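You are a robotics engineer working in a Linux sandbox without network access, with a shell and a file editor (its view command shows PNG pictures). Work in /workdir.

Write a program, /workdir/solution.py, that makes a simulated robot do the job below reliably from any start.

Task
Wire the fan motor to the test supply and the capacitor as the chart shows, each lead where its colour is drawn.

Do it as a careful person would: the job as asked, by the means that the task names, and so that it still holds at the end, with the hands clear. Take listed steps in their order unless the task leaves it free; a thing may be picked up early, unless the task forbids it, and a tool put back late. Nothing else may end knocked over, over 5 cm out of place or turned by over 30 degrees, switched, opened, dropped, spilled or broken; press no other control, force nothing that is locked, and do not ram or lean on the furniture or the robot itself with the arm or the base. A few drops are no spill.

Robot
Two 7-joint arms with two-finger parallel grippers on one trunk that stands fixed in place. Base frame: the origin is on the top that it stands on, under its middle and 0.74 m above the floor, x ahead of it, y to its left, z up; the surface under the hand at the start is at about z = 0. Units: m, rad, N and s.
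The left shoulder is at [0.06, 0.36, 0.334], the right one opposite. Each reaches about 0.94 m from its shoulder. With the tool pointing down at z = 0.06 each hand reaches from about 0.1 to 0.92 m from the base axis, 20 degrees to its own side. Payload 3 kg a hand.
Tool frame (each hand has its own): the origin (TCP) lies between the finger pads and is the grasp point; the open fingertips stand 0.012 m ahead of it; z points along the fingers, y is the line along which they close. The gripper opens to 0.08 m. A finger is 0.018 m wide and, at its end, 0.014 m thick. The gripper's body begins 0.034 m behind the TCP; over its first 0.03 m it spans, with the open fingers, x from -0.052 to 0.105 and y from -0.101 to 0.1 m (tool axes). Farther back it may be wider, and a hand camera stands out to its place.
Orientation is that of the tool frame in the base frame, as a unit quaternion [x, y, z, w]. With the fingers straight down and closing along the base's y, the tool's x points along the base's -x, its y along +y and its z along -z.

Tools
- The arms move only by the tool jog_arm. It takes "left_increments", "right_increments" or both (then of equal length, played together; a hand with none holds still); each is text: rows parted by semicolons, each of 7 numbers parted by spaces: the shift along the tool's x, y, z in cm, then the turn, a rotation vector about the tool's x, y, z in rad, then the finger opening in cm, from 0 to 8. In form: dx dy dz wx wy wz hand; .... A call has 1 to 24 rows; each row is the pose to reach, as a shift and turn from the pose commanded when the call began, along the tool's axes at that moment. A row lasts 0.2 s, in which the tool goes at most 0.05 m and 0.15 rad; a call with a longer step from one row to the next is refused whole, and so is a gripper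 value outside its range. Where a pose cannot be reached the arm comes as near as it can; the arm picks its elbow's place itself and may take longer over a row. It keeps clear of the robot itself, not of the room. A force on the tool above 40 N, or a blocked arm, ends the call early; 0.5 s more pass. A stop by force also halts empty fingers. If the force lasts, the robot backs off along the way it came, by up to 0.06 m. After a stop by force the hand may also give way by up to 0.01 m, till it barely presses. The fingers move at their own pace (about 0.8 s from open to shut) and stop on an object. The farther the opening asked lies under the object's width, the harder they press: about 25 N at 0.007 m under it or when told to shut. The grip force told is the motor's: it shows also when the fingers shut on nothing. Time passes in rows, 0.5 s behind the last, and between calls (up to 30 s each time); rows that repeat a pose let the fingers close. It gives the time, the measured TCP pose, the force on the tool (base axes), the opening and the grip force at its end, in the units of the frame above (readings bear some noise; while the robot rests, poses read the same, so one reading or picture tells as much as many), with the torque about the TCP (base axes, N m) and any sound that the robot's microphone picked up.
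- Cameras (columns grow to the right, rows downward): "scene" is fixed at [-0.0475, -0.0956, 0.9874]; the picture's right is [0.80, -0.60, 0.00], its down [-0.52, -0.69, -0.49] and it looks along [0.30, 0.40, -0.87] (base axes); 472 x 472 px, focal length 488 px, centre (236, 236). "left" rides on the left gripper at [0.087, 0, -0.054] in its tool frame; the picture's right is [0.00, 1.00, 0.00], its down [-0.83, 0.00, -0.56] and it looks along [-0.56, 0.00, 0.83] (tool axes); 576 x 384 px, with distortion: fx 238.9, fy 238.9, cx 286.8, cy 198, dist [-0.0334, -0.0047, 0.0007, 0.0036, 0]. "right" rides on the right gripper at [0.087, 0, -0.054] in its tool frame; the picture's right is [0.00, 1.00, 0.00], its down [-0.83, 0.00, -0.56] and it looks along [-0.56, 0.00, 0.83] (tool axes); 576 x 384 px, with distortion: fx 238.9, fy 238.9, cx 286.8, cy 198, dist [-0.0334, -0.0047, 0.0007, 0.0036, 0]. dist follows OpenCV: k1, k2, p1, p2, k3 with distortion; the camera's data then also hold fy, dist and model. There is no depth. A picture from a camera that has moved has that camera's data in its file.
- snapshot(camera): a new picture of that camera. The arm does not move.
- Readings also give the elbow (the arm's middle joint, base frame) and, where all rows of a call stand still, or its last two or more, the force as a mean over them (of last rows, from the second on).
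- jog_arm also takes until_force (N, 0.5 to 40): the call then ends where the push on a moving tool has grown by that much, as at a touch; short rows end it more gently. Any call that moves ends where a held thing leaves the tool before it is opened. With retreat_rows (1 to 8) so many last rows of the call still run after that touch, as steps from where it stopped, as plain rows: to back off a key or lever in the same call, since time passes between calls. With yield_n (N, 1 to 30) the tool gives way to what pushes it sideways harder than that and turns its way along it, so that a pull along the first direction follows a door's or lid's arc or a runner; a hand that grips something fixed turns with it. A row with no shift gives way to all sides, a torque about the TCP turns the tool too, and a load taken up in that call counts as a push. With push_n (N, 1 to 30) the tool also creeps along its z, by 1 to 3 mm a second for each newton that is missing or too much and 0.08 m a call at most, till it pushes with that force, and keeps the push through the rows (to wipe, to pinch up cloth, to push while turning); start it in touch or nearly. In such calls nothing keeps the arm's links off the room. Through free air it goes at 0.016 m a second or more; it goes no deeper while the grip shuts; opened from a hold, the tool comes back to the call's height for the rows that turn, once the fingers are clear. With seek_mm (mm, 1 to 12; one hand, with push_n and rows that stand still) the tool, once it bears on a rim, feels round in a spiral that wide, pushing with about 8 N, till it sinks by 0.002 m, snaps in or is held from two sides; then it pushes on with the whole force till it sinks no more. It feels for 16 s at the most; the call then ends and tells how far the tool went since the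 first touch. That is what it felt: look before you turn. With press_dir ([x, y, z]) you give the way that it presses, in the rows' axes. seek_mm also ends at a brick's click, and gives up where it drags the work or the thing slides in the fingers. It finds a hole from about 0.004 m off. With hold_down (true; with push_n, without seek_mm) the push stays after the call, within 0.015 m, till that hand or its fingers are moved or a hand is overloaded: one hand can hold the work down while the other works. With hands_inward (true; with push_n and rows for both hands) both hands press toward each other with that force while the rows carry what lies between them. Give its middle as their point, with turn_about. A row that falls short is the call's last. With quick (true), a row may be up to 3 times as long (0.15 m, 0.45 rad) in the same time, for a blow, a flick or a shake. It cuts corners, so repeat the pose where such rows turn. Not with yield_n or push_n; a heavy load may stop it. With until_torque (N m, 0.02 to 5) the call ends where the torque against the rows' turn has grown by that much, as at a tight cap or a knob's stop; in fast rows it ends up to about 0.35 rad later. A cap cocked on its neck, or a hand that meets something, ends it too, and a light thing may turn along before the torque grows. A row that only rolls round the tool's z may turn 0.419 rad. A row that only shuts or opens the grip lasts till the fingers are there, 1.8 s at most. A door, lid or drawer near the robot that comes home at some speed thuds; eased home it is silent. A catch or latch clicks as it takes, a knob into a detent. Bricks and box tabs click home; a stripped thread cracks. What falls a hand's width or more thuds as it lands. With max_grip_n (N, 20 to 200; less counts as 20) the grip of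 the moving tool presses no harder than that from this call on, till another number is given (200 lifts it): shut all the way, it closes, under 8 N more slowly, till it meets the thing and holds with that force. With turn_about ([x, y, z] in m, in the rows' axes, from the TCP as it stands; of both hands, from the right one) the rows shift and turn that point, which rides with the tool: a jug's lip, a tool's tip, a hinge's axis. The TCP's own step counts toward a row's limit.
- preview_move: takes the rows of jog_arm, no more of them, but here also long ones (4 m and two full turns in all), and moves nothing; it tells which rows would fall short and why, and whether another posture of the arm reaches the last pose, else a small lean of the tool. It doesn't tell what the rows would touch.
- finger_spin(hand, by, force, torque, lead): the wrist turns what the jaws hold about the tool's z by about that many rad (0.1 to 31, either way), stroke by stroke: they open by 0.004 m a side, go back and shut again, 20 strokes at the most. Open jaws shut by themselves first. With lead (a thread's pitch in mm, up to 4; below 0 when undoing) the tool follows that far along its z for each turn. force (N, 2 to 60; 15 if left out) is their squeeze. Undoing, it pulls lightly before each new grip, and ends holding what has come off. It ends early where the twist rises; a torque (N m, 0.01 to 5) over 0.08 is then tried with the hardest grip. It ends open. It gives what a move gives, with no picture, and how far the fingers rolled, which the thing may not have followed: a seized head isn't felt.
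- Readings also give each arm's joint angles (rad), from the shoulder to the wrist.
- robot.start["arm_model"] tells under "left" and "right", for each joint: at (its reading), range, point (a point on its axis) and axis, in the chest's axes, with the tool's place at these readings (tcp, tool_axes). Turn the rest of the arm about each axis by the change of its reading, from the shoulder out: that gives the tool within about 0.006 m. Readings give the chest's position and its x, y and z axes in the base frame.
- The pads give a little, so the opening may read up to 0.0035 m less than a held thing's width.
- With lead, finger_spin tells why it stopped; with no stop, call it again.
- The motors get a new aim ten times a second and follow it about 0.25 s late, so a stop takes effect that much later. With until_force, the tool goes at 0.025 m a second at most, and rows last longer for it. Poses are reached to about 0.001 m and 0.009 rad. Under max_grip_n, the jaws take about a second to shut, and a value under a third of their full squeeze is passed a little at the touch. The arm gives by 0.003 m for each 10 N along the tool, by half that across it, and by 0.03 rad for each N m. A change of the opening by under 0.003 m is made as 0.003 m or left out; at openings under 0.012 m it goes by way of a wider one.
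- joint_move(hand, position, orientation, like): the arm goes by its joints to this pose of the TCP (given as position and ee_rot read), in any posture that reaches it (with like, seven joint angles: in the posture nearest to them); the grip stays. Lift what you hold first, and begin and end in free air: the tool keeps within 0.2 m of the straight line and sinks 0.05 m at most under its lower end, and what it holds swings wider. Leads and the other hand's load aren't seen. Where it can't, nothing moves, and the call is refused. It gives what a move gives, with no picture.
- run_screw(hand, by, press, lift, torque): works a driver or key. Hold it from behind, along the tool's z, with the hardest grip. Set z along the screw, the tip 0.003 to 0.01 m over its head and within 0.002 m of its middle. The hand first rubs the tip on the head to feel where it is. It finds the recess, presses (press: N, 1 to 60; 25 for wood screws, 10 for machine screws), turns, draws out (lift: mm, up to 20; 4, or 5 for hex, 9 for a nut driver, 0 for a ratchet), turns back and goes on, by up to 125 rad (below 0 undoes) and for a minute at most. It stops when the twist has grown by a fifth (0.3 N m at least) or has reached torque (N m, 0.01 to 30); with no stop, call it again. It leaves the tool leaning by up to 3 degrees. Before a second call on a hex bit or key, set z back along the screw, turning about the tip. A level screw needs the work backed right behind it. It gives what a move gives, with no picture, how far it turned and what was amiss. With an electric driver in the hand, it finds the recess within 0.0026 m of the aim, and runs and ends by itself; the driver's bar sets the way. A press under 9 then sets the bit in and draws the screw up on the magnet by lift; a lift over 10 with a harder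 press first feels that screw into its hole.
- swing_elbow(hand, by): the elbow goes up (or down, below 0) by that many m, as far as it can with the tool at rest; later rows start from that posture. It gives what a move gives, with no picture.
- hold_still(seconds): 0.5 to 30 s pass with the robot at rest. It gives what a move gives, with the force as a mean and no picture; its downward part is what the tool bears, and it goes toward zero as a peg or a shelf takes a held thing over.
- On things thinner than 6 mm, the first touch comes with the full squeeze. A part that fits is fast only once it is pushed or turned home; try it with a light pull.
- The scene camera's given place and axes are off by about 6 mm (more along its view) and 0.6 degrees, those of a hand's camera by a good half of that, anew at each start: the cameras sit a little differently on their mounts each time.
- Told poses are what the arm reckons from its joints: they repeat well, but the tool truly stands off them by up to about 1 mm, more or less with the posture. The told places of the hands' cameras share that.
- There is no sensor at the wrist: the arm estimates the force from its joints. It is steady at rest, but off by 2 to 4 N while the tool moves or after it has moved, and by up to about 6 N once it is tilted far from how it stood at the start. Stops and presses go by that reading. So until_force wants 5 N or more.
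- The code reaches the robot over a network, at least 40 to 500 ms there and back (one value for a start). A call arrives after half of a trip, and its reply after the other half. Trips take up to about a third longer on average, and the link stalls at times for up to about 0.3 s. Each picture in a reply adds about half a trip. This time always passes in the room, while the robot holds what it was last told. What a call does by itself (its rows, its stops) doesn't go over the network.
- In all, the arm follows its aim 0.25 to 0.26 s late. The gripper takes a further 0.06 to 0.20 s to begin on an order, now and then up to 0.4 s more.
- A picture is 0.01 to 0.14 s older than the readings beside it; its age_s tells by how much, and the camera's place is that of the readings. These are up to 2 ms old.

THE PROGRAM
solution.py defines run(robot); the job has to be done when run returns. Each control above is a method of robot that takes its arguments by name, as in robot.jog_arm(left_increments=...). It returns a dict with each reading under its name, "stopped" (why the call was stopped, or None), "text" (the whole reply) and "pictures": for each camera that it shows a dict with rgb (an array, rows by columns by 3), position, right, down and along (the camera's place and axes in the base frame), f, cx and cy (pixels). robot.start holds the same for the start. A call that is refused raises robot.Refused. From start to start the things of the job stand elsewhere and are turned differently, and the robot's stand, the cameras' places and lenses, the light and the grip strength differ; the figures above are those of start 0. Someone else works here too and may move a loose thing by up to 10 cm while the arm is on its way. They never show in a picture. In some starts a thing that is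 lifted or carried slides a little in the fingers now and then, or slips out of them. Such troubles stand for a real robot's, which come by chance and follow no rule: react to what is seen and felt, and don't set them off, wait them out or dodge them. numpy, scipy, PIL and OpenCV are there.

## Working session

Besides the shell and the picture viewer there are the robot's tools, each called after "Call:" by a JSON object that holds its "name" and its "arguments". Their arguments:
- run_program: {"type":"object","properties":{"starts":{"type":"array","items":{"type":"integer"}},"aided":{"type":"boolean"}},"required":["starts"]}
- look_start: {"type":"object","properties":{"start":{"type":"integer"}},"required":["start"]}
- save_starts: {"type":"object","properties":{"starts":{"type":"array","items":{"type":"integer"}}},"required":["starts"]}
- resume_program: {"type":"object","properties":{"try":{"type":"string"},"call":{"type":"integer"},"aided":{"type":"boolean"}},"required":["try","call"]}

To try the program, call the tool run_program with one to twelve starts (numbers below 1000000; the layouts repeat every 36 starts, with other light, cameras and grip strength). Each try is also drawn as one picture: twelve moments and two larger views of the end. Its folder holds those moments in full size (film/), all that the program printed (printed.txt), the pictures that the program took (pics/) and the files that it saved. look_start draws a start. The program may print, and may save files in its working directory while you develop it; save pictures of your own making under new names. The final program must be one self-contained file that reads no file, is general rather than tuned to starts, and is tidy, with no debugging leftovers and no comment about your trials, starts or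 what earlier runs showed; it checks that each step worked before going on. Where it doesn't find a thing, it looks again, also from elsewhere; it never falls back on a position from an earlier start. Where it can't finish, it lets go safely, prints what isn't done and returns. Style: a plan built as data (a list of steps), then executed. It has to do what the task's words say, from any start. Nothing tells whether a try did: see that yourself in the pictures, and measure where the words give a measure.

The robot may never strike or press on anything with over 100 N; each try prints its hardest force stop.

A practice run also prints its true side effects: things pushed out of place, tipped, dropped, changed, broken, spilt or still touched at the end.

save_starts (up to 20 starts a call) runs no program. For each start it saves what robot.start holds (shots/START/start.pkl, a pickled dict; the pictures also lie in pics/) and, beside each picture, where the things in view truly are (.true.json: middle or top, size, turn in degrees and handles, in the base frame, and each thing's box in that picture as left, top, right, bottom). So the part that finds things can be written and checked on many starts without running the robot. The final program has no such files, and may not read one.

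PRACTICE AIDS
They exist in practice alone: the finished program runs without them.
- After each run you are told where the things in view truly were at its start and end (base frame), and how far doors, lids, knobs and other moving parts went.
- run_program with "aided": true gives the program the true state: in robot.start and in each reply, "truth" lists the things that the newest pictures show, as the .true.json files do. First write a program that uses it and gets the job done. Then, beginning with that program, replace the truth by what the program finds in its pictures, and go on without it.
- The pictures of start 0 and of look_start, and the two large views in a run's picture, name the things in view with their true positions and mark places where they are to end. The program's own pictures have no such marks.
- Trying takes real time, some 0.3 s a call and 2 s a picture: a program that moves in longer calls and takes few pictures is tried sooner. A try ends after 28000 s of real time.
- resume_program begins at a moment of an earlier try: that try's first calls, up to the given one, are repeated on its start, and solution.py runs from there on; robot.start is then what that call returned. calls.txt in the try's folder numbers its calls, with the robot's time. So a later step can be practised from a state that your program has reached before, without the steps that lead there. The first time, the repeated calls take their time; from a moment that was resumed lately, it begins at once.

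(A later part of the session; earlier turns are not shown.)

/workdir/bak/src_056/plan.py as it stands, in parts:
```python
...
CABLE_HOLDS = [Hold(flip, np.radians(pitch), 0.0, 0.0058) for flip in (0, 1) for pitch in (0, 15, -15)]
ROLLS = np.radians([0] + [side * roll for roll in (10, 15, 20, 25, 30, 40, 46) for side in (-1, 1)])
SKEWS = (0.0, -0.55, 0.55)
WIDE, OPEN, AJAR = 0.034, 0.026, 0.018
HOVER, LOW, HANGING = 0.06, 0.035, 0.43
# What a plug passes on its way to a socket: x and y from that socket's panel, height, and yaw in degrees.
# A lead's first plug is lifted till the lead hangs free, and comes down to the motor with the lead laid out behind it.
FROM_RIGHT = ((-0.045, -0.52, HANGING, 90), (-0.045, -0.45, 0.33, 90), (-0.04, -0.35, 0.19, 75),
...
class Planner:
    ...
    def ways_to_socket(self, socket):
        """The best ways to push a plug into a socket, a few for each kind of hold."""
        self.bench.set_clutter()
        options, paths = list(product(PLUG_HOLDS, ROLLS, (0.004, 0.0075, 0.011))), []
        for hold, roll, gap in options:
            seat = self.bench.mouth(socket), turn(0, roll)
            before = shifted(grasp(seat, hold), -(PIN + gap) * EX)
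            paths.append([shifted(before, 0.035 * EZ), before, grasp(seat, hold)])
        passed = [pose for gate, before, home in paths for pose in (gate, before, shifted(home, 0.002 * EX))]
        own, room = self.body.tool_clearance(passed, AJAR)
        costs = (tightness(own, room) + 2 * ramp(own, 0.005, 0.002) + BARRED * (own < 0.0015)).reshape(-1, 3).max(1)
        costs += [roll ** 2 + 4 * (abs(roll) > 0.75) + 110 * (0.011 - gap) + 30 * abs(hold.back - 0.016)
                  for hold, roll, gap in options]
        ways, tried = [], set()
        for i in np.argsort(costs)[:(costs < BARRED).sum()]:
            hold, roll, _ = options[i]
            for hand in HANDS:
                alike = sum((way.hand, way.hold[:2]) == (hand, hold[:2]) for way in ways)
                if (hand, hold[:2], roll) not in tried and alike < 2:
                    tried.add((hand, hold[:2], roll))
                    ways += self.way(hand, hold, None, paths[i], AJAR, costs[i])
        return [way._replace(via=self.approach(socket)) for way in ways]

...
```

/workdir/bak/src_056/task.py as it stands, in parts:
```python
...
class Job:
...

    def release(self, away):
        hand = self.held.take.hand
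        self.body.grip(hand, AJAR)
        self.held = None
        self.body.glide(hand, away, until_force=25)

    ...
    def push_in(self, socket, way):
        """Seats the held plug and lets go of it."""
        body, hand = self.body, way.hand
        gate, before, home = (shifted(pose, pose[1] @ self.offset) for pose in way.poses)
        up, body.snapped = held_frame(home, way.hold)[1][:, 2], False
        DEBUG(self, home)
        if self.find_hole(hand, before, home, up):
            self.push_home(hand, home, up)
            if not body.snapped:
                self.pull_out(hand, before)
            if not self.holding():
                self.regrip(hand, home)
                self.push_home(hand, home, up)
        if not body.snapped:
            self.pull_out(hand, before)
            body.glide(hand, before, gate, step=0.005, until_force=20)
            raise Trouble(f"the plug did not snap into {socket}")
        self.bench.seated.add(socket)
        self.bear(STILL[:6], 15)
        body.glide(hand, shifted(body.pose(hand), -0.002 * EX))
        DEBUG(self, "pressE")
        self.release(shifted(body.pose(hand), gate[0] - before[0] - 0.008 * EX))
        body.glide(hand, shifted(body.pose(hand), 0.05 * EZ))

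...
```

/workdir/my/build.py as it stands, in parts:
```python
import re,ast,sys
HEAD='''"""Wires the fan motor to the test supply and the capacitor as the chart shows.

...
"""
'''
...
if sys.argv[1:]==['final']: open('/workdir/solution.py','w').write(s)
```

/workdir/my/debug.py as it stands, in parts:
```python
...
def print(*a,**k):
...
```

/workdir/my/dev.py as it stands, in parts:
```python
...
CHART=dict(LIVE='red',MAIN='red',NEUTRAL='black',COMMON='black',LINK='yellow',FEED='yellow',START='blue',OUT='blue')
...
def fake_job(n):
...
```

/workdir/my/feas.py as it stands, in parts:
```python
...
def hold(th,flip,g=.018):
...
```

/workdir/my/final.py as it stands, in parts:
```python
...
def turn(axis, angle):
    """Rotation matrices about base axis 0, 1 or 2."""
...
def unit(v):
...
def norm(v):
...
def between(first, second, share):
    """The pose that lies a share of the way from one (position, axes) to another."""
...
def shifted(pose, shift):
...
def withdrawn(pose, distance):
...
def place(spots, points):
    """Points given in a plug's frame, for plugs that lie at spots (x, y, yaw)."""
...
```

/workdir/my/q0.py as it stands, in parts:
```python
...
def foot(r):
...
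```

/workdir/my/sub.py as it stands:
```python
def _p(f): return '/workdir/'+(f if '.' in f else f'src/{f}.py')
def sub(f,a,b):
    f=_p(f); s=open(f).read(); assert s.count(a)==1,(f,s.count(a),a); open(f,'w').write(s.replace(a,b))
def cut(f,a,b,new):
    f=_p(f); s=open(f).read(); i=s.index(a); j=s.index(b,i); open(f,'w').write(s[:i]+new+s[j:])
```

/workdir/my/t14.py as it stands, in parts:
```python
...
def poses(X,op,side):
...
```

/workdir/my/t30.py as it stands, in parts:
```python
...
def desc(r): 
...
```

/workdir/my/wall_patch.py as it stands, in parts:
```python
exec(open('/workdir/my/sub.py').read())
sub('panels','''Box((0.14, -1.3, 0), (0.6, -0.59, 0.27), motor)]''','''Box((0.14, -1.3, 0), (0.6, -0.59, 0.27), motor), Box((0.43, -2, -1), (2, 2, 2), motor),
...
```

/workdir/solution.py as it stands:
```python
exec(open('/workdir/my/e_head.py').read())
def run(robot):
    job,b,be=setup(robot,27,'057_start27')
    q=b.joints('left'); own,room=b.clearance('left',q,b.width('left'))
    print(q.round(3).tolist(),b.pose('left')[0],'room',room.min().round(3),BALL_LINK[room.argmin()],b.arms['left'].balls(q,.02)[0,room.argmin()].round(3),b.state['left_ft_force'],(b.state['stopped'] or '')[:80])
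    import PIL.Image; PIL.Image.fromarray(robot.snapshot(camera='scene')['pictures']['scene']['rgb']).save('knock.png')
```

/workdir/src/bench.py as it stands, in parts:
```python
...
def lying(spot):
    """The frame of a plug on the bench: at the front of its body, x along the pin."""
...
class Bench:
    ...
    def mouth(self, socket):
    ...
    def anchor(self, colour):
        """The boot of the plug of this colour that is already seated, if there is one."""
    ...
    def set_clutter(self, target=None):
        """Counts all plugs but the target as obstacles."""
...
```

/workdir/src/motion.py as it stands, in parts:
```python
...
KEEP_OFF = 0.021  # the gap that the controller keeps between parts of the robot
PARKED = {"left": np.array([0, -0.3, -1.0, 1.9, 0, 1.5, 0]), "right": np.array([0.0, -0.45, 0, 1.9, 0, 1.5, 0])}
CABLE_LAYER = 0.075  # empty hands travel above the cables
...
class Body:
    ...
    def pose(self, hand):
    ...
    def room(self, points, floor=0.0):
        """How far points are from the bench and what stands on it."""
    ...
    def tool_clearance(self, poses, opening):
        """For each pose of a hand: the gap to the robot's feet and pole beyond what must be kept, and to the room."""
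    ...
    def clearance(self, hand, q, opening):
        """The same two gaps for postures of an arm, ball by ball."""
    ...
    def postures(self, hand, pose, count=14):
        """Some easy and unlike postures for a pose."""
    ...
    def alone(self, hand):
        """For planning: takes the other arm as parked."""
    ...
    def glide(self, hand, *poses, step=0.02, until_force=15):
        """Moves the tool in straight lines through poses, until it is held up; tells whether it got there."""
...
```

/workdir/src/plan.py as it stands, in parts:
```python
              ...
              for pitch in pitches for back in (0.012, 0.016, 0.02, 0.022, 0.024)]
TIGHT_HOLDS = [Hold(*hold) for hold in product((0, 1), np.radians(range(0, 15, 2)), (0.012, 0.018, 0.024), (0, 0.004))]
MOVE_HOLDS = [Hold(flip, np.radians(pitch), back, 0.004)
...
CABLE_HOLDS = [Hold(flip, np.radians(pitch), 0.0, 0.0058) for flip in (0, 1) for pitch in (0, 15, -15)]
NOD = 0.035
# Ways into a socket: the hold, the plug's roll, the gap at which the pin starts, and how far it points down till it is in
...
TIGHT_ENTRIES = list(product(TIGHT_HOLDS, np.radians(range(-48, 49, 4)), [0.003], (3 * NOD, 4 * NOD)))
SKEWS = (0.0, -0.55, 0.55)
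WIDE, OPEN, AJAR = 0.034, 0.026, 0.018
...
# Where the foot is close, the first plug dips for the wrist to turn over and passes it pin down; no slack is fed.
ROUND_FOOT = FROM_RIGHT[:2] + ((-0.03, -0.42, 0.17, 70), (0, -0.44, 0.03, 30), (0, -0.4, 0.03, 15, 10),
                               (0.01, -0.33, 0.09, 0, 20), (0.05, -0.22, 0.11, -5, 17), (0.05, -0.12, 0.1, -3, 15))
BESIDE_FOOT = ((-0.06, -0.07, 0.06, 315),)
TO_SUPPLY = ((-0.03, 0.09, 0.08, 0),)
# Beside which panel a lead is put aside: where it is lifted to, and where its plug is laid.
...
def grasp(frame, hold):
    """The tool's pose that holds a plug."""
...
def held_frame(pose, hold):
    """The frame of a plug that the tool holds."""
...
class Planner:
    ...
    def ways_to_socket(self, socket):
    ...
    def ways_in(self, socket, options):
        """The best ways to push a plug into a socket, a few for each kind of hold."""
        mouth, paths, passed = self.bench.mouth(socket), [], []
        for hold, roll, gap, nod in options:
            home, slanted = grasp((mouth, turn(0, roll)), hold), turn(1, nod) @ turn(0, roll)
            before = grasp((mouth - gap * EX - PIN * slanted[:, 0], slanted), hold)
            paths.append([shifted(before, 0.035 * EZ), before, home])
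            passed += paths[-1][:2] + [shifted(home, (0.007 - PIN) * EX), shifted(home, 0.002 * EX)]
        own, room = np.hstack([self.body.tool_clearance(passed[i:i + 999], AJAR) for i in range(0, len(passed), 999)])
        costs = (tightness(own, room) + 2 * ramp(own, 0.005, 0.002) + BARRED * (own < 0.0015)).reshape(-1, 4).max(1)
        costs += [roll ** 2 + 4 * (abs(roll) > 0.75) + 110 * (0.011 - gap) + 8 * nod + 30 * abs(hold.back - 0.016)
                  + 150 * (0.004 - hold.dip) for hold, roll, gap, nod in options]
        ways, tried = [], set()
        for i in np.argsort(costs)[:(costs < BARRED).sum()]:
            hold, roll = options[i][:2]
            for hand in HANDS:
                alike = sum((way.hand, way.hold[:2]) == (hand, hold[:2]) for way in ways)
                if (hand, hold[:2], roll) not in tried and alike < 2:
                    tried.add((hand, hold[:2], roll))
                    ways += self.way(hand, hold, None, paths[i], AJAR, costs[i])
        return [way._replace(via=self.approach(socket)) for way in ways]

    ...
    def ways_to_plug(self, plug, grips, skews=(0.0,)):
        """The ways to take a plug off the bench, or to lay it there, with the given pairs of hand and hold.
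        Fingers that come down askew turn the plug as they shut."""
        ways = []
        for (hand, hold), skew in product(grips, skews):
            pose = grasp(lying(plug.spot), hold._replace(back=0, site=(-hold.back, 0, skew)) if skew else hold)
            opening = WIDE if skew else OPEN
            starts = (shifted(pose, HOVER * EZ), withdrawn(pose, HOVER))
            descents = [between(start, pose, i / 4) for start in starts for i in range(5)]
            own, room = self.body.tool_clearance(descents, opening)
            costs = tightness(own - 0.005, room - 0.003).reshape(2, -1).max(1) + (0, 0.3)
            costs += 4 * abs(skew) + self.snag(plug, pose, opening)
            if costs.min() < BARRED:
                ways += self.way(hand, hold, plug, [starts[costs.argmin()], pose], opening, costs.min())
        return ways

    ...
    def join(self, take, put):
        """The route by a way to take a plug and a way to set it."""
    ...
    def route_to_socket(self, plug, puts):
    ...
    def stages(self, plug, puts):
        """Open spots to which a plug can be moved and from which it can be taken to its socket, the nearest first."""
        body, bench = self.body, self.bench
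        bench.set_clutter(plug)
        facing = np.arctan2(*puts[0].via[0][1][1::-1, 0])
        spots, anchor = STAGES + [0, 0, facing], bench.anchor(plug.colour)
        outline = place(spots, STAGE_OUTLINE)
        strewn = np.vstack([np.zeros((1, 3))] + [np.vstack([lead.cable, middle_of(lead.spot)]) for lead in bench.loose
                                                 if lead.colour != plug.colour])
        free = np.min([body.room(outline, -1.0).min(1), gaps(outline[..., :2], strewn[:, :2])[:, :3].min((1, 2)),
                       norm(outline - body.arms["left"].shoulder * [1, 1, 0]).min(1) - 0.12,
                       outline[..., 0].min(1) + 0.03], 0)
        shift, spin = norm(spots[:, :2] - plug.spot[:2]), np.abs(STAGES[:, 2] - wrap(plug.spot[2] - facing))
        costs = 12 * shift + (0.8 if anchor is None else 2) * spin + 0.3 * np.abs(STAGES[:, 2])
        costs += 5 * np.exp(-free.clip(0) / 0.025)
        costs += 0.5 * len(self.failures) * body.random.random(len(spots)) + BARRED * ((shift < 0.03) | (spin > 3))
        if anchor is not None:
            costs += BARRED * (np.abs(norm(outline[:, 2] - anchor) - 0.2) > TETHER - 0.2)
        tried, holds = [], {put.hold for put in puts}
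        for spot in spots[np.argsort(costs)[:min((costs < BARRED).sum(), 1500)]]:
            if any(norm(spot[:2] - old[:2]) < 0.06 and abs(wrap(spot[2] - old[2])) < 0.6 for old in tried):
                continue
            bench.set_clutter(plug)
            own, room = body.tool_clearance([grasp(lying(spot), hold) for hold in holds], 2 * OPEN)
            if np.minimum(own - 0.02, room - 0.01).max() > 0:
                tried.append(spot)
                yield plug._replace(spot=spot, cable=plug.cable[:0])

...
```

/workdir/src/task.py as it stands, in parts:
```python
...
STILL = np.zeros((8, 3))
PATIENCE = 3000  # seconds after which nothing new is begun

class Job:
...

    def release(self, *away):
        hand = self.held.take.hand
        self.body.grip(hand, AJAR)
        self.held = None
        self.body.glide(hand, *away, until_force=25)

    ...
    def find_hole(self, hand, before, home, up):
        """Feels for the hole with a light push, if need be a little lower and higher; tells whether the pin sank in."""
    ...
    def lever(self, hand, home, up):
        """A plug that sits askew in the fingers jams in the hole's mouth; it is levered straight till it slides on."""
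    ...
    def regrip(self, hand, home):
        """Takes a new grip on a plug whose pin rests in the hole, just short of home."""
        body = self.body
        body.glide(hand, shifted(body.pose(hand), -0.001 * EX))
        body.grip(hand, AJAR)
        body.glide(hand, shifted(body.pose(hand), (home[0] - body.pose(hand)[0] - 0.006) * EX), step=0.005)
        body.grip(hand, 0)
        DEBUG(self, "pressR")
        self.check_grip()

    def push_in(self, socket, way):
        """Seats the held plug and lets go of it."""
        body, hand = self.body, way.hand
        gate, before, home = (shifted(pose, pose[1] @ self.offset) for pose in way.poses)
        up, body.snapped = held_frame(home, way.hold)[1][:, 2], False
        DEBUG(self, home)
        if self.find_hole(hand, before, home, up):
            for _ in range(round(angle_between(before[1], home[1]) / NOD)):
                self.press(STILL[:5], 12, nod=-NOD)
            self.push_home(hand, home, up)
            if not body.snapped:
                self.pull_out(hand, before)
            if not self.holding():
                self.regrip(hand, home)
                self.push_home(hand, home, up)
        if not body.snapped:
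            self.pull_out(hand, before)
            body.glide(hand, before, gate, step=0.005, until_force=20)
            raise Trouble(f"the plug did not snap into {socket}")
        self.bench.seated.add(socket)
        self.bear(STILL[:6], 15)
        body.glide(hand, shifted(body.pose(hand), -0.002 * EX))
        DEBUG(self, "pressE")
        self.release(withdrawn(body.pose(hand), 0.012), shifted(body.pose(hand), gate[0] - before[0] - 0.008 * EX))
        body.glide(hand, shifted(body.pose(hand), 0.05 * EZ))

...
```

```bash
cd /workdir; export OMP_NUM_THREADS=1; cat > my/t83.py <<'EOF'
exec(open('/workdir/my/t30.py').read().split("def one")[0]); P=builtins.print
j=fake_job(27); b=j.bench; pl=j.planner; b.seated={'LINK'}; b.loose=[]; b.set_clutter(); A=b.anchor('yellow')
holds=[Hold(1,np.radians(12),.012,0),Hold(1,np.radians(8),.018,0)]
xs=np.arange(.08,.37,.02); P('y\\x  '+''.join('%-11.2f'%x for x in xs))
for y in list(np.arange(.13,.25,.01))+list(np.arange(.33,.46,.02)):
    row=''
    for x in xs:
        S=[np.array([x,y,w]) for w in np.radians(np.arange(-180,180,15))]
        S=[s for s in S if norm(place(s,STAGE_OUTLINE)[2]-A)<.325 and j.body.room(place(s,STAGE_OUTLINE)[:3],-1.).min()>.01]
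        if not S: row+=' '*11; continue
        o,r=j.body.tool_clearance([grasp(lying(s),h) for s in S for h in holds],OPEN); m=np.minimum(o,r); i=m.argmax(); s=S[i//2]
        row+='%-11s'%('%.0f/%.0f/%.0f'%(m[i]*1e3,np.degrees(s[2]),100*norm(place(s,STAGE_OUTLINE)[2]-A)) if m[i]>.004 else '.')
    P('%.2f '%y+row.rstrip())
EOF
python my/t83.py
```

```text
y\x  0.08       0.10       0.12       0.14       0.16       0.18       0.20       0.22       0.24       0.26       0.28       0.30       0.32       0.34       0.36       
0.13 
0.14 
0.15 
0.16                       23/-105/32 22/-105/32 13/-105/32 12/-90/32  .          .
0.17 8/-105/32  14/-105/32 13/-105/31 12/-105/31 13/-105/31 .          .          .          .          .
0.18 .          4/-105/31  10/-45/32  9/-45/32   10/-30/32  .          .          .          .          .          .
0.19 .          .          .          .          10/-30/31  9/-15/32   .          .          .          .          .
0.20 .          .          .          8/-180/32  7/-30/30   .          5/0/32     .          .          .          .          .
0.21 .          .          9/165/32   .          .          .          .          .          .          .          .          .
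0.22 .          .          .          .          .          .          .                                                                                       .
0.23 .          .          .          .          .          .          .                                                                                       .
0.24 .          .          .          .          .          .          .                                                                                       .
0.33 .          .          .          .          .          .          .                                                                                       .
0.35 .          .          .          .          .          .          .          5/-135/17  7/-135/18  .          .          5/-180/25  .          5/15/23    10/-90/23
0.37 .          .          .          .          .          .          .          9/-120/14  .          .          12/-60/15  8/-180/23  16/30/21   8/30/22    10/-90/22
0.39 .          .          .          .          .          .          .          .          .          4/-90/13   5/-75/14   7/60/20    11/-180/24 6/-90/20   10/-90/21
0.41 .          .          .          .          .          .          .          .          .          .          6/105/20   11/165/21  8/165/23   7/105/24   8/90/25
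0.43 .          .          .          .          .          .          .          .          .          .          .          .          7/165/22   .          10/90/24
0.45 .          .          .          .          .          .          .                                                                                       6/90/23
```

```bash
cd /workdir; export OMP_NUM_THREADS=1
cat > /tmp/e.py <<'EOF'
exec(open('/workdir/my/sub.py').read())
import shutil; shutil.copy('/workdir/bak/src_056/task.py','/workdir/src/task.py')
sub('task','''    def release(self, away):''','''    def release(self, *away):''')
sub('task','''self.body.glide(hand, away, until_force=25)''','''self.body.glide(hand, *away, until_force=25)''')
sub('task','''        self.release(shifted(body.pose(hand), gate[0] - before[0] - 0.008 * EX))
''','''        self.release(withdrawn(body.pose(hand), 0.012), shifted(body.pose(hand), gate[0] - before[0] - 0.008 * EX))
''')
cut('plan','NOD = 0.035','SKEWS = ','''ROLLS = np.radians([0] + [side * roll for roll in (10, 15, 20, 25, 30, 40, 46) for side in (-1, 1)])
# Ways into a socket: the hold, the plug's roll, the gap at which the pin starts, and how much farther forward the plug is
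# held till its pin is in the hole. That makes room for the hand where a socket stands close before the left arm's foot.
ENTRIES = list(product(PLUG_HOLDS, ROLLS, (0.004, 0.0075, 0.011), [0]))
TIGHT_ENTRIES = list(product(TIGHT_HOLDS, np.radians(range(-48, 49, 4)), [0.004], [0.01]))
''')
cut('plan','        for hold, roll, gap, nod in options:','        own, room = np.hstack','''        for hold, roll, gap, ahead in options:
            home = grasp((mouth, turn(0, roll)), hold)
            before = shifted(home, (ahead - PIN - gap) * EX)
            paths.append([shifted(before, 0.035 * EZ), before, home])
            passed += paths[-1][:2] + [shifted(home, 0.002 * EX)]
''')
sub('plan','.reshape(-1, 4).max(1)','.reshape(-1, 3).max(1)')
cut('plan','        costs += [roll ** 2','        ways, tried','''        costs += [roll ** 2 + 4 * (abs(roll) > 0.75) + 110 * (0.011 - gap) + 30 * abs(hold.back - 0.016)
                  + 150 * (0.004 - hold.dip) for hold, roll, gap, _ in options]
''')
sub('plan','hold, roll = options[i][:2]','hold, roll, _, ahead = options[i]')
sub('plan','ways += self.way(hand, hold, None,','ways += self.way(hand, hold._replace(back=hold.back - ahead), None,')
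EOF
python /tmp/e.py; python my/t42.py 27 FEED START | sed 's/n0//g'
python - <<'EOF'
exec(open('/workdir/my/t30.py').read().split("def one")[0]); P=builtins.print
j=fake_job(27); b=j.bench; b.seated={'LINK'}; b.loose=[]; b.set_clutter(); A=b.anchor('yellow'); h=Hold(1,np.radians(10),.002,0)
for y in(.17,.18,.19):
    P(y,' | '.join('x%.2f '%x+' '.join('%.0f'%(np.min(j.body.tool_clearance([grasp(lying(np.array([x,y,np.radians(w)])),h)],OPEN))*1e3) for w in(-135,-120,-105,-90,-75,-60,-45)) for x in(.10,.13,.15,.17)))
EOF
```

```text
27 FEED r1/12/48/2g4r3o4:11.1 r1/8/48/8g4r4o3:11.7 r1/10/44/2g4r2o2:12.1 l1/8/48/8g4r4o3:12.8
27 START l0/6/-12/8g4r4o6:3.3 l0/0/-12/14g4r3o7:3.4 l0/12/-16/2g4r2o8:3.4 l0/6/-16/8g4r2o9:3.4 l0/8/-16/8g4r2o7:3.5 l0/14/-16/2g4r2o5:3.8 l1/0/-12/14g4r3o7:3.9 l0/10/-16/8g4r2o5:3.9 l0/0/-16/14g4r2o10:3.9 l0/2/-16/14g4r2o8:3.9 l0/4/-16/14g4r2o6:4.0 l0/4/-8/8g4r3o5:4.1 l0/12/-20/2g4r2o11:4.2 l0/14/-20/2g4r2o9:4.2
0.17 x0.10 -7 9 24 22 21 22 17 | x0.13 -3 6 24 14 -1 -1 9 | x0.15 4 9 24 14 -2 -16 -11 | x0.17 2 4 6 14 -2 -16 -26
0.18 x0.10 -17 -1 15 12 13 12 9 | x0.13 -13 -4 14 5 -10 -6 9 | x0.15 -5 -1 14 5 -11 -22 -11 | x0.17 2 -2 6 5 -9 -26 -26
0.19 x0.10 -27 -11 5 2 3 2 1 | x0.13 -22 -14 4 -3 -12 -6 9 | x0.15 -14 -11 4 -3 -19 -22 -11 | x0.17 -4 -6 6 -3 -17 -28 -26
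```

```bash
cd /workdir; export OMP_NUM_THREADS=1
cat > /tmp/e.py <<'EOF'
exec(open('/workdir/my/sub.py').read())
sub('task','''        if self.find_hole(hand, before, home, up):
            self.push_home''','''        ahead = (self.bench.mouth(socket) - held_frame(way.poses[2], way.hold)[0])[0]
        if self.find_hole(hand, before, shifted(home, ahead * EX), up) and self.shift_grip(hand, ahead, home, up):
            self.push_home''')
sub('task','''    def push_in(self''','''    def shift_grip(self, hand, ahead, home, up):
        """Moves a grip that is too far ahead for the last push back along the plug, once the hole bears the pin."""
        def depth():
            return PIN - ahead + (self.body.pose(hand)[0] - home[0])[0]

        if ahead < 0.001:
            return True
        if depth() < 0.008:
            self.lever(hand, shifted(home, (ahead - 0.002) * EX), up)
        if depth() < 0.0065:
            return False
        self.regrip(hand, shifted(self.body.pose(hand), (RESTING - ahead) * EX))
        return True

    def push_in(self''')
sub('task','body.pose(hand)[0] - 0.006) * EX), step','body.pose(hand)[0] - RESTING) * EX), step')
sub('task','PATIENCE = ','RESTING = 0.006  # how far short of home a plug rests under a light push\nPATIENCE = ')
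sub('plan','SKEWS = (0.0, -0.55, 0.55)','SKEWS = (0.0, -0.25, 0.25, -0.55, 0.55)')
sub('plan','costs += 4 * abs(skew) +','costs += 1.1 * bool(skew) + 2 * abs(skew) +')
sub('plan','''        outline = place(spots, STAGE_OUTLINE)
''','''        if anchor is not None:
            reach = place(spots, STAGE_OUTLINE)[:, 2] - anchor
            spots -= unit(reach * [1, 1, 0]) * (norm(reach) + 0.001 - TETHER).clip(0, 0.025)[:, None]
        outline = place(spots, STAGE_OUTLINE)
''')
EOF
python /tmp/e.py
S=1 python my/t82.py FEED LINK .086,.196,-100 .108,.193,-95 .14,.18,-92 .12,.177,-95; time python my/t30.py 10 27 29
```

```text
FEED [0.086, 0.196, -100.0] takes 0 none moves 18 NONE [[15, 17, -105], [10, 56, -105], [2, 56, -105], [7, 64, -105], [10, 56, -45], [10, 71, -105]] 19s
FEED [0.108, 0.193, -95.0] takes 0 none moves 21 NONE [[15, 17, -105], [10, 56, -105], [2, 56, -105], [10, 64, -105], [10, 56, -45], [2, 64, -105]] 20s
FEED [0.14, 0.18, -92.0] takes 0 none moves 39 NONE [[10, 56, -75], [10, 64, -75], [2, 56, -105], [10, 71, -75], [2, 64, -105], [10, 61, -135]] 23s
FEED [0.12, 0.177, -95.0] takes 0 none moves 30 NONE [[10, 56, -105], [2, 56, -105], [10, 64, -105], [10, 56, -45], [2, 64, -105], [10, 71, -105]] 25s
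10 LIN STAGE r0/20:5 | STA NONE 300s
27 LIN NONE | STA l1/6/-12:13 | aside l1/40:2 | COM l1/11/-15:4 | MAI l1/20/-10:4 235s
29 LIN STAGE r0/20s:11 | COM l1/11/-15:3 | MAI l1/35/-10:4 79s
real	5m14.872s
user	9m26.965s
sys	0m39.498s
```

```bash
cd /workdir; export OMP_NUM_THREADS=1; python - <<'EOF'
exec(open('/workdir/my/t30.py').read().split("def one")[0]); P=builtins.print
j=fake_job(27); b=j.bench; pl=j.planner; body=j.body; b.seated={'LINK'}; b.loose=[]; puts=pl.ways_to_socket('FEED')
for spot in([.15,.172,-105],[.14,.18,-105],[.12,.172,-105]):
  H=Plug('yellow',np.array(spot)*[1,1,PI/180],np.zeros((0,3)),0)
  for put in [p for p in puts if p.hand=='right']:
    h=put.hold; pose=grasp(lying(H.spot),h); o=''
    for st in(shifted(pose,HOVER*EZ),withdrawn(pose,HOVER)):
        own,room=body.tool_clearance([between(st,pose,i/4) for i in range(5)],WIDE); o+=' own %.0f room %.0f;'%(own.min()*1e3,room.min()*1e3)
    with body.alone('right'):
        q=body.arms['right'].postures(*shifted(pose,HOVER*EZ)); own,room=[g[:,~TOOL] for g in body.clearance('right',q,.02)]; i=np.minimum(own.min(1),room.min(1)).argmax()
    T=pl.ways_to_plug(H,[put[:2]]); r=T and pl.join(T[0],put)
    P(spot,round(np.degrees(h.pitch)),o,len(q),'arm own %.0f L%d'%(own[i].min()*1e3,BALL_LINK[~TOOL][own[i].argmin()]),T and T[0].costs.min().round(1),r and round(r.cost))
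    if r:
        with body.alone('right'): own,room=body.clearance('right',r.path,.013)
        P('   ',(own.min(1)*1e3).round().astype(int),(room.min(1)*1e3).round().astype(int),np.abs(np.diff(r.path,axis=0)).max().round(2))
EOF
```

```text
[0.15, 0.172, -105] 12  own 18 room 22; own 10 room 22; 41 arm own -2 L6 [] []
[0.15, 0.172, -105] 8  own 20 room 23; own 15 room 23; 42 arm own 1 L6 5.0 23
    [ 1  6 27 22 23 22 22 23 24 24 23 22 22 21 21 21 22 33  6] [41 26 23 25 22 22 24 25 27 26 27 29 34 35 34 34 34 28  4] 0.19
[0.15, 0.172, -105] 10  own 22 room 25; own 16 room 25; 41 arm own 0 L6 5.2 26
    [ 0  5 29 23 23 22 22 23 23 24 24 22 22 21 21 21 21 35  6] [40 27 22 27 23 22 24 24 26 25 25 26 30 30 30 29 29 28  2] 0.17
[0.14, 0.18, -105] 12  own 10 room 20; own 2 room 20; 43 arm own -15 L6 [] []
[0.14, 0.18, -105] 8  own 11 room 21; own 6 room 21; 43 arm own -12 L6 [] []
[0.14, 0.18, -105] 10  own 14 room 23; own 7 room 23; 43 arm own -13 L6 [] []
[0.12, 0.172, -105] 12  own 20 room 28; own 10 room 28; 45 arm own -28 L6 [] []
[0.12, 0.172, -105] 8  own 21 room 28; own 14 room 28; 44 arm own -22 L6 [] []
[0.12, 0.172, -105] 10  own 23 room 28; own 15 room 28; 45 arm own -24 L6 [] []
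```

```bash
cd /workdir; export OMP_NUM_THREADS=1; sed -i 's/"left": np.array(\[0, -0.3, -1.0, 1.9, 0, 1.5, 0\])/"left": np.array([0.7, -0.3, -1.7, 1.8, 0, 1.5, 0])/' src/motion.py
cat > my/t84.py <<'EOF'
exec(open('/workdir/my/t30.py').read().split("def one")[0]); P=builtins.print
# all direct joins for a plug spot
def one(a):
    s,seated,spot=a
    j=fake_job(27); b=j.bench; pl=j.planner; body=j.body; b.seated=set(seated)-{''}; H=Plug(CHART[s],np.array(spot)*[1,1,PI/180],np.zeros((0,3)),0); b.loose=[H]; t=time.time(); o=[]; J=pl.join
    def join(take,put):
        r=J(take,put); sd=np.abs(np.diff(r.path,axis=0)).max(1); o.append(desc(r)+'(%.2f@%d)'%(sd.max(),sd.argmax()-len(sd))); return r
    pl.join=join; pl.route_to_socket(H,pl.ways_to_socket(s))
    return f'{s} {spot} '+' '.join(o)+f' {time.time()-t:.0f}s'
if __name__=='__main__':
    with Pool(2) as p:
        for o in p.imap(one,[(sys.argv[1],sys.argv[2].split(','),[float(x) for x in a.split(',')]) for a in sys.argv[3:]]): P(o)
EOF
python - <<'EOF'
exec(open('/workdir/my/t30.py').read().split("def one")[0]); P=builtins.print
for n in(0,4,27):
  body=fake_job(n).body
  for q in(np.array([0,-.3,-1,1.9,0,1.5,0]),PARKED['left']): P(n,body.arms['left'].pose(q)[0].round(2),np.min(body.clearance('left',q,.08),2).ravel().round(3),end=' | ')
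  P()
EOF
S=1 python my/t82.py FEED LINK .086,.196,-100 .108,.193,-95 .14,.18,-92 .12,.177,-95; python my/t84.py START LINK,FEED .25,.14,95 .355,.175,80;  python my/t84.py LINK "" .425,.165,77 .422,.172,103
```

```text
0 [0.31 0.78 0.46] [0.119 0.136] | 0 [0.33 0.82 0.4 ] [0.119 0.073] | 
4 [0.31 0.78 0.46] [0.119 0.085] | 4 [0.33 0.82 0.4 ] [0.119 0.022] | 
27 [0.31 0.78 0.46] [0.119 0.138] | 27 [0.33 0.82 0.4 ] [0.119 0.114] | 
FEED [0.086, 0.196, -100.0] takes 0 none moves 18 r1/-15:6[   0.145    0.173 -105.   ] 6s
FEED [0.108, 0.193, -95.0] takes 0 none moves 25 r1/-15:4[   0.145    0.173 -105.   ] 6s
FEED [0.14, 0.18, -92.0] takes 6 r1/10/44:17 3s
FEED [0.12, 0.177, -95.0] takes 6 r1/8/48:17 3s
START [0.25, 0.14, 95.0] l0/0/-12:220(0.86@-43) l0/0/-12s:231(1.00@-21) l0/0/-12s:244(1.43@-7) l1/0/-12s:252(0.97@-8) l0/0/-16:220(0.86@-43) l1/0/-12s:246(0.93@-8) l0/12/-16s:167(0.98@-25) l1/0/-12s:273(1.24@-6) l0/14/-16s:166(0.97@-26) l0/0/-16s:171(1.01@-21) 61s
START [0.355, 0.175, 80.0] l0/6/-12:132(0.84@-40) l1/6/-12:13(0.37@-2) l0/0/-12s:226(0.91@-8) l0/0/-12:157(0.67@-42) l1/0/-12s:244(1.13@-6) l1/0/-12s:253(1.01@-8) l1/10/-12:14(0.37@-1) l0/0/-12s:168(0.88@-43) l1/0/-12s:175(0.97@-8) l0/12/-16s:166(0.98@-26) 62s
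LINK [0.425, 0.165, 77.0] l0/10/-10:162(0.98@-26) l1/20/-15:7(0.28@-13) l0/31/-40:174(1.22@-12) l1/20/-20:9(0.34@-13) l0/18/-15s:158(1.18@-38) 31s
LINK [0.422, 0.172, 103.0] l1/20/-15:7(0.28@-13) l0/5/-10:132(0.89@-45) l0/31/-40:173(1.22@-12) l1/35/-40:204(1.78@-12) l1/35/-40s:197(1.73@-11) 33s
```

```bash
cd /workdir; export OMP_NUM_THREADS=1; sed -i 's/np.array(\[0.7, -0.3, -1.7, 1.8, 0, 1.5, 0\])/np.array([0.7, -0.3, -1.5, 1.6, 0, 1.7, 0])/' src/motion.py
python - <<'EOF'
exec(open('/workdir/my/sub.py').read())
sub('plan','TIGHT_HOLDS = [Hold(*hold) for hold in product((0, 1), np.radians(range(0, 15, 2)), (0.012, 0.018, 0.024), (0, 0.004))]','TIGHT_HOLDS = [Hold(1, *hold) for hold in product(np.radians(range(4, 15, 2)), (0.012, 0.015, 0.018, 0.021), (0, 0.004))]')
EOF
cat > my/t85.py <<'EOF'
exec(open('/workdir/my/t30.py').read().split("def one")[0]); P=builtins.print
R0=ROUND_FOOT
def one(v):
    global ROUND_FOOT
    ROUND_FOOT=R0[:6]+tuple(tuple(np.array(w.split(','),float)*[.01,.01,.01,1,1]) for w in v.split()); o=[]
    for s,seated,spot in(('LINK',[],(.425,.165,85)),('START',['LINK','FEED'],(.3,.137,85))):
        j=fake_job(27); b=j.bench; pl=j.planner; b.seated=set(seated); H=Plug(CHART[s],np.array(spot)*[1,1,PI/180],np.zeros((0,3)),0); b.loose=[H]; seen=set()
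        for put in sorted(pl.ways_to_socket(s),key=lambda w:w.costs.min()):
            if put.hold.flip and put.hold.pitch not in seen and len(seen)<3 and put.hold.pitch<.5:
                seen.add(put.hold.pitch); b.set_clutter(H); r=pl.join(pl.ways_to_plug(H,[put[:2]])[0],put); sd=np.abs(np.diff(r.path,axis=0)).max(1); o.append(desc(r)+'(%.2f@%d)'%(sd.max(),sd.argmax()-len(sd)))
    return v+': '+' '.join(o)
if __name__=='__main__':
    for n in(0,4,27):
        body=fake_job(n).body; q=PARKED['left']; P(n,body.arms['left'].pose(q)[0].round(2),np.min(body.clearance('left',q,.08),2).ravel().round(3),end=' | ')
    with Pool(2) as p:
        for o in p.imap(one,sys.argv[1:]): P(o)
EOF
python my/t85.py "5,-22,11,-5,17 5,-12,10,-3,15" "5,-22,11,-5,17 4,-14,10,0,12 0,-9,9,5,10" "4,-22,11,-5,10 3,-13,9,0,8" "5,-22,11,-5,12 5,-14,10,-5,10 -1,-8,8,12,8" "5,-22,11,-5,12 5,-14,11,-5,10 1,-7,10,10,12" "4,-24,11,-5,12 4,-16,9,-5,5 -1,-9,7,15,0"; python my/t42.py 27 FEED START | sed 's/n0//g'
```

```text
0 [0.38 0.77 0.51] [0.106 0.13 ] | 4 [0.39 0.77 0.51] [0.106 0.08 ] | 27 [0.38 0.77 0.51] [0.106 0.108] | 5,-22,11,-5,17 5,-12,10,-3,15: l1/20/-15:7(0.30@-13) l1/8/-12:13(0.39@-2) l1/4/-12:12(0.35@-2) l1/6/-12:13(0.37@-2)
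5,-22,11,-5,17 4,-14,10,0,12 0,-9,9,5,10: l1/20/-15:116(0.55@-2) l1/8/-12:15(0.38@-2) l1/4/-12:11(0.33@-2) l1/6/-12:11(0.35@-2)
4,-22,11,-5,10 3,-13,9,0,8: l1/20/-15:115(0.56@-2) l1/8/-12:12(0.34@-7) l1/4/-12:13(0.39@-2) l1/6/-12:18(0.37@-2)
5,-22,11,-5,12 5,-14,10,-5,10 -1,-8,8,12,8: l1/20/-15:114(0.52@-2) l1/8/-12:10(0.29@-3) l1/4/-12:11(0.31@-3) l1/6/-12:13(0.33@-3)
5,-22,11,-5,12 5,-14,11,-5,10 1,-7,10,10,12: l1/20/-15:7(0.27@-4) l1/8/-12:11(0.30@-3) l1/4/-12:10(0.29@-3) l1/6/-12:11(0.34@-2)
4,-24,11,-5,12 4,-16,9,-5,5 -1,-9,7,15,0: l1/20/-15:7(0.27@-4) l1/8/-12:13(0.36@-10) l1/4/-12:12(0.34@-8) l1/6/-12:13(0.38@-9)
27 FEED r1/12/48/2g4r3o4:11.1 r1/10/48/5g4r3o3:11.1 r1/8/48/8g4r4o3:11.7 r1/10/44/2g4r2o2:12.1 l1/8/48/8g4r4o3:12.8 r1/6/48/11g4r1o2:13.1 l1/6/48/11g4r1o2:14.2
27 START l1/8/-12/5g4r2o6:4.2 l1/4/-12/11g4r4o5:4.3 l1/6/-12/8g4r3o6:4.3 l1/4/-8/8g4r3o5:5.0 l1/10/-12/2g4r3o6:5.2 l1/12/-12/2g4r4o3:6.6 l1/8/-8/5g4r4o2:7.8 l1/6/-4/2g4r2o3:7.9
```

```bash
cd /workdir; export OMP_NUM_THREADS=1; python - <<'EOF'
exec(open('/workdir/my/sub.py').read())
cut('plan','ROUND_FOOT = ','BESIDE_FOOT = ','''ROUND_FOOT = FROM_RIGHT[:2] + ((-0.03, -0.42, 0.17, 70), (0, -0.44, 0.03, 30), (0, -0.4, 0.03, 15, 10),
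                               (0.01, -0.33, 0.09, 0, 20), (0.05, -0.22, 0.11, -5, 12), (0.05, -0.14, 0.11, -5, 10),
                               (0.01, -0.07, 0.1, 10, 12))
''')
import glob,re,numpy as np
rows=[]
for f in glob.glob('runs/05[0456]_*/log.txt'):
    L=open(f).read().split('\n')
    for i,l in enumerate(L):
        m=re.match(r'DBG sweep (\w+) (\d+) ([\d.]+) \[(.*?)\] \[(.*?)\]',l)
        if m: rows.append((float(m[3]),np.abs(np.array(m[4].split(),float)).max(),m[1]=='True','refused' in L[i+1],f[5:-8],m[4],m[5]))
print(len(rows))
for lo,hi in((0,.22),(.22,.3),(.3,.4),(.4,.5),(.5,9)):
    R=[r for r in rows if lo<=r[0]<hi]; print(lo,len(R),'astray>.4',sum(r[1]>.4 for r in R),'notthere',sum(not r[2] for r in R),'refused',sum(r[3] for r in R))
for r in rows:
    if r[1]>.8 or r[3] and r[1]>.3: print(r)
EOF
```

```text
2941
0 2565 astray>.4 5 notthere 3 refused 12
0.22 262 astray>.4 0 notthere 2 refused 3
0.3 60 astray>.4 1 notthere 0 refused 1
0.4 23 astray>.4 8 notthere 0 refused 0
0.5 31 astray>.4 14 notthere 1 refused 3
(0.8, np.float64(0.71), False, True, '056_start169', ' 0.08 -0.34  0.05  0.17 -0.52  0.34  0.71', '0.196 0.588 0.089')
(1.83, np.float64(1.81), True, True, '050_start97', '-0.77  0.77  1.06 -0.13 -1.81  0.87  0.73', '0.214 0.376 0.076')
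(0.82, np.float64(0.73), True, True, '050_start97', ' 0.1  -0.34  0.03  0.17 -0.55  0.34  0.73', '0.195 0.588 0.089')
```

```bash
cd /workdir; python my/build.py dev; rm -rf bak/src_060; cp -r src bak/src_060
```

```text
1862 lines; longest 122
```

Call:
{"name": "run_program", "arguments": {"starts": [10,27,29,46,63,65], "aided": true}}

```text
start 10: the program ran to its end; ended at 1249 s after 443 calls; force stops 1, the hardest at 61 N; side effects: rt blue lead is still touched; picture: runs/060_start10/film.png
truly, at the start (base frame, m): red patch lead middle [0.354, 0.88, 0.003]; red plug middle [0.349, 0.766, 0.007], turned -169.0 degrees; yellow patch lead middle [0.093, 0.113, 0.003]; yellow plug middle [0.099, 0.227, 0.007], turned -16.0 degrees; yellow plug middle [0.149, 0.212, 0.007], turned -16.0 degrees; blue patch lead middle [0.235, 0.015, 0.003]; blue plug middle [0.199, 0.123, 0.007], turned 5.0 degrees; blue plug middle [0.251, 0.128, 0.007], turned 5.0 degrees
truly, at the end (base frame, m): black patch lead middle [0.092, 0.633, 0.019]; black plug middle [0.198, 0.6, 0.042], turned -90.0 degrees; black plug middle [0.198, 0.675, 0.042], turned -90.0 degrees; red patch lead middle [0.095, 0.635, 0.022]; red plug middle [0.198, 0.56, 0.042], turned -90.0 degrees; red plug middle [0.198, 0.715, 0.042], turned -90.0 degrees; yellow patch lead middle [0.156, 0.393, 0.031]; yellow plug middle [0.198, 0.295, 0.042], turned -90.0 degrees; yellow plug middle [0.198, 0.52, 0.042], turned -90.0 degrees; blue patch lead middle [0.151, 0.362, 0.075]; blue plug middle [0.198, 0.255, 0.042], turned 90.0 degrees; blue plug middle [0.198, 0.48, 0.042], turned -90.0 degrees
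the right arm did not keep to its way
All four leads are plugged in as the chart shows.

start 27: the program ran to its end; ended at 1347 s after 489 calls; force stops 1, the hardest at 49 N; side effects: none; picture: runs/060_start27/film.png
truly, at the start (base frame, m): black patch lead middle [-0.022, 0.818, 0.003]; black plug middle [-0.007, 0.706, 0.007], turned -159.0 degrees; black plug middle [0.041, 0.724, 0.007], turned -159.0 degrees; red patch lead middle [0.2, 0.869, 0.003]; red plug middle [0.132, 0.778, 0.007], turned 156.0 degrees; red plug middle [0.179, 0.757, 0.007], turned 156.0 degrees; yellow patch lead middle [0.013, 0.126, 0.003]; yellow plug middle [0.057, 0.231, 0.007], turned -36.0 degrees; yellow plug middle [0.099, 0.2, 0.007], turned -36.0 degrees; blue patch lead middle [0.308, 0.058, 0.003]; blue plug middle [0.301, 0.172, 0.007], turned -10.0 degrees; blue plug middle [0.353, 0.163, 0.007], turned -10.0 degrees
truly, at the end (base frame, m): black patch lead middle [0.092, 0.632, 0.019]; black plug middle [0.198, 0.6, 0.042], turned -90.0 degrees; black plug middle [0.198, 0.675, 0.042], turned -90.0 degrees; red patch lead middle [0.095, 0.634, 0.022]; red plug middle [0.198, 0.56, 0.042], turned -90.0 degrees; red plug middle [0.198, 0.715, 0.042], turned -90.0 degrees; yellow patch lead middle [0.176, 0.403, 0.02]; yellow plug middle [0.198, 0.295, 0.042], turned -90.0 degrees; yellow plug middle [0.198, 0.52, 0.042], turned -90.0 degrees; blue patch lead middle [0.175, 0.366, 0.021]; blue plug middle [0.198, 0.255, 0.042], turned -90.0 degrees; blue plug middle [0.198, 0.48, 0.042], turned -90.0 degrees
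the right arm did not keep to its way
the right arm did not keep to its way
the right arm did not keep to its way
All four leads are plugged in as the chart shows.

start 29: the program ran to its end; ended at 1119 s after 435 calls; force stops 0; side effects: rt blue lead is still touched; picture: runs/060_start29/film.png
truly, at the start (base frame, m): black patch lead middle [0.08, 0.871, 0.003]; black plug middle [0.067, 0.758, 0.007], turned -174.0 degrees; black plug middle [0.118, 0.764, 0.007], turned -174.0 degrees; red patch lead middle [0.206, 0.931, 0.003]; red plug middle [0.191, 0.818, 0.007], turned -174.0 degrees; red plug middle [0.243, 0.823, 0.007], turned -174.0 degrees; yellow plug middle [-0.009, 0.238, 0.007], turned -6.0 degrees; yellow plug middle [0.042, 0.233, 0.007], turned -6.0 degrees; blue patch lead middle [0.24, 0.055, 0.003]; blue plug middle [0.258, 0.168, 0.007], turned 4.0 degrees
truly, at the end (base frame, m): black patch lead middle [0.091, 0.632, 0.019]; black plug middle [0.198, 0.6, 0.042], turned -90.0 degrees; black plug middle [0.197, 0.675, 0.042], turned -90.0 degrees; red patch lead middle [0.095, 0.635, 0.022]; red plug middle [0.198, 0.56, 0.042], turned -90.0 degrees; red plug middle [0.198, 0.715, 0.042], turned -90.0 degrees; yellow patch lead middle [0.173, 0.403, 0.019]; yellow plug middle [0.198, 0.295, 0.042], turned -90.0 degrees; yellow plug middle [0.198, 0.52, 0.042], turned -90.0 degrees; blue patch lead middle [0.152, 0.364, 0.075]; blue plug middle [0.198, 0.255, 0.042], turned 90.0 degrees; blue plug middle [0.198, 0.48, 0.042], turned -90.0 degrees
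All four leads are plugged in as the chart shows.

start 46: the program ran to its end; ended at 1131 s after 447 calls; force stops 1, the hardest at 50 N; side effects: none; picture: runs/060_start46/film.png
truly, at the start (base frame, m): black patch lead middle [0.162, 0.883, 0.003]; black plug middle [0.139, 0.771, 0.007], turned -178.0 degrees; black plug middle [0.191, 0.773, 0.007], turned -178.0 degrees; red patch lead middle [0.354, 0.88, 0.003]; red plug middle [0.349, 0.766, 0.007], turned -169.0 degrees; red plug middle [0.4, 0.776, 0.007], turned -169.0 degrees; yellow patch lead middle [0.093, 0.113, 0.003]; blue patch lead middle [0.235, 0.015, 0.003]; blue plug middle [0.199, 0.123, 0.007], turned 5.0 degrees; blue plug middle [0.251, 0.128, 0.007], turned 5.0 degrees
truly, at the end (base frame, m): black patch lead middle [0.091, 0.633, 0.019]; black plug middle [0.198, 0.6, 0.042], turned -90.0 degrees; black plug middle [0.198, 0.675, 0.042], turned -90.0 degrees; red patch lead middle [0.095, 0.635, 0.022]; red plug middle [0.198, 0.56, 0.042], turned -90.0 degrees; red plug middle [0.198, 0.715, 0.042], turned -90.0 degrees; yellow patch lead middle [0.176, 0.4, 0.022]; yellow plug middle [0.198, 0.295, 0.042], turned -90.0 degrees; yellow plug middle [0.198, 0.52, 0.042], turned -90.0 degrees; blue patch lead middle [0.178, 0.366, 0.021]; blue plug middle [0.198, 0.255, 0.042], turned -90.0 degrees; blue plug middle [0.198, 0.48, 0.042], turned -90.0 degrees
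the right arm found no way
All four leads are plugged in as the chart shows.

start 63: the program ran to its end; ended at 1352 s after 528 calls; force stops 2, the hardest at 43 N; side effects: none; picture: runs/060_start63/film.png
truly, at the start (base frame, m): black patch lead middle [-0.022, 0.818, 0.003]; black plug middle [-0.007, 0.706, 0.007], turned -159.0 degrees; black plug middle [0.041, 0.724, 0.007], turned -159.0 degrees; red patch lead middle [0.2, 0.869, 0.003]; red plug middle [0.132, 0.778, 0.007], turned 156.0 degrees; red plug middle [0.179, 0.757, 0.007], turned 156.0 degrees; yellow patch lead middle [0.013, 0.126, 0.003]; yellow plug middle [0.057, 0.231, 0.007], turned -36.0 degrees; yellow plug middle [0.099, 0.2, 0.007], turned -36.0 degrees; blue patch lead middle [0.308, 0.058, 0.003]; blue plug middle [0.301, 0.172, 0.007], turned -10.0 degrees; blue plug middle [0.353, 0.163, 0.007], turned -10.0 degrees
truly, at the end (base frame, m): black patch lead middle [0.092, 0.632, 0.019]; black plug middle [0.198, 0.6, 0.042], turned -90.0 degrees; black plug middle [0.198, 0.675, 0.042], turned -90.0 degrees; red patch lead middle [0.095, 0.633, 0.022]; red plug middle [0.198, 0.56, 0.042], turned -90.0 degrees; red plug middle [0.198, 0.715, 0.042], turned -90.0 degrees; yellow patch lead middle [0.174, 0.401, 0.02]; yellow plug middle [0.197, 0.295, 0.042], turned -90.0 degrees; yellow plug middle [0.198, 0.52, 0.042], turned -90.0 degrees; blue patch lead middle [0.172, 0.365, 0.02]; blue plug middle [0.198, 0.255, 0.042], turned -90.0 degrees; blue plug middle [0.198, 0.48, 0.042], turned -90.0 degrees
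the right arm did not keep to its way
the right arm did not keep to its way
the right arm did not keep to its way
the right arm did not keep to its way
the right arm did not keep to its way
the right arm did not keep to its way
All four leads are plugged in as the chart shows.

start 65: the program ran to its end; ended at 1056 s after 393 calls; force stops 0; side effects: none; picture: runs/060_start65/film.png
truly, at the start (base frame, m): black patch lead middle [0.08, 0.871, 0.003]; red patch lead middle [0.206, 0.931, 0.003]; red plug middle [0.191, 0.818, 0.007], turned -174.0 degrees; red plug middle [0.243, 0.823, 0.007], turned -174.0 degrees; yellow patch lead middle [0.004, 0.125, 0.003]; yellow plug middle [-0.009, 0.238, 0.007], turned -6.0 degrees; yellow plug middle [0.042, 0.233, 0.007], turned -6.0 degrees; blue patch lead middle [0.24, 0.055, 0.003]; blue plug middle [0.206, 0.164, 0.007], turned 4.0 degrees; blue plug middle [0.258, 0.168, 0.007], turned 4.0 degrees
truly, at the end (base frame, m): black patch lead middle [0.092, 0.636, 0.019]; black plug middle [0.198, 0.6, 0.042], turned -90.0 degrees; black plug middle [0.198, 0.675, 0.042], turned -90.0 degrees; red patch lead middle [0.095, 0.635, 0.022]; red plug middle [0.198, 0.56, 0.042], turned -90.0 degrees; red plug middle [0.198, 0.715, 0.042], turned -90.0 degrees; yellow patch lead middle [0.137, 0.386, 0.015]; yellow plug middle [0.049, 0.227, 0.007], turned 148.0 degrees; yellow plug middle [0.198, 0.52, 0.042], turned -90.0 degrees; blue patch lead middle [0.177, 0.366, 0.021]; blue plug middle [0.197, 0.255, 0.042], turned -90.0 degrees; blue plug middle [0.198, 0.48, 0.042], turned -90.0 degrees
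there is no way to take the yellow lead to FEED
there is no way to take the yellow lead to FEED
there is no way to take the yellow lead to FEED
no hand can get at FEED
Not wired: FEED
```

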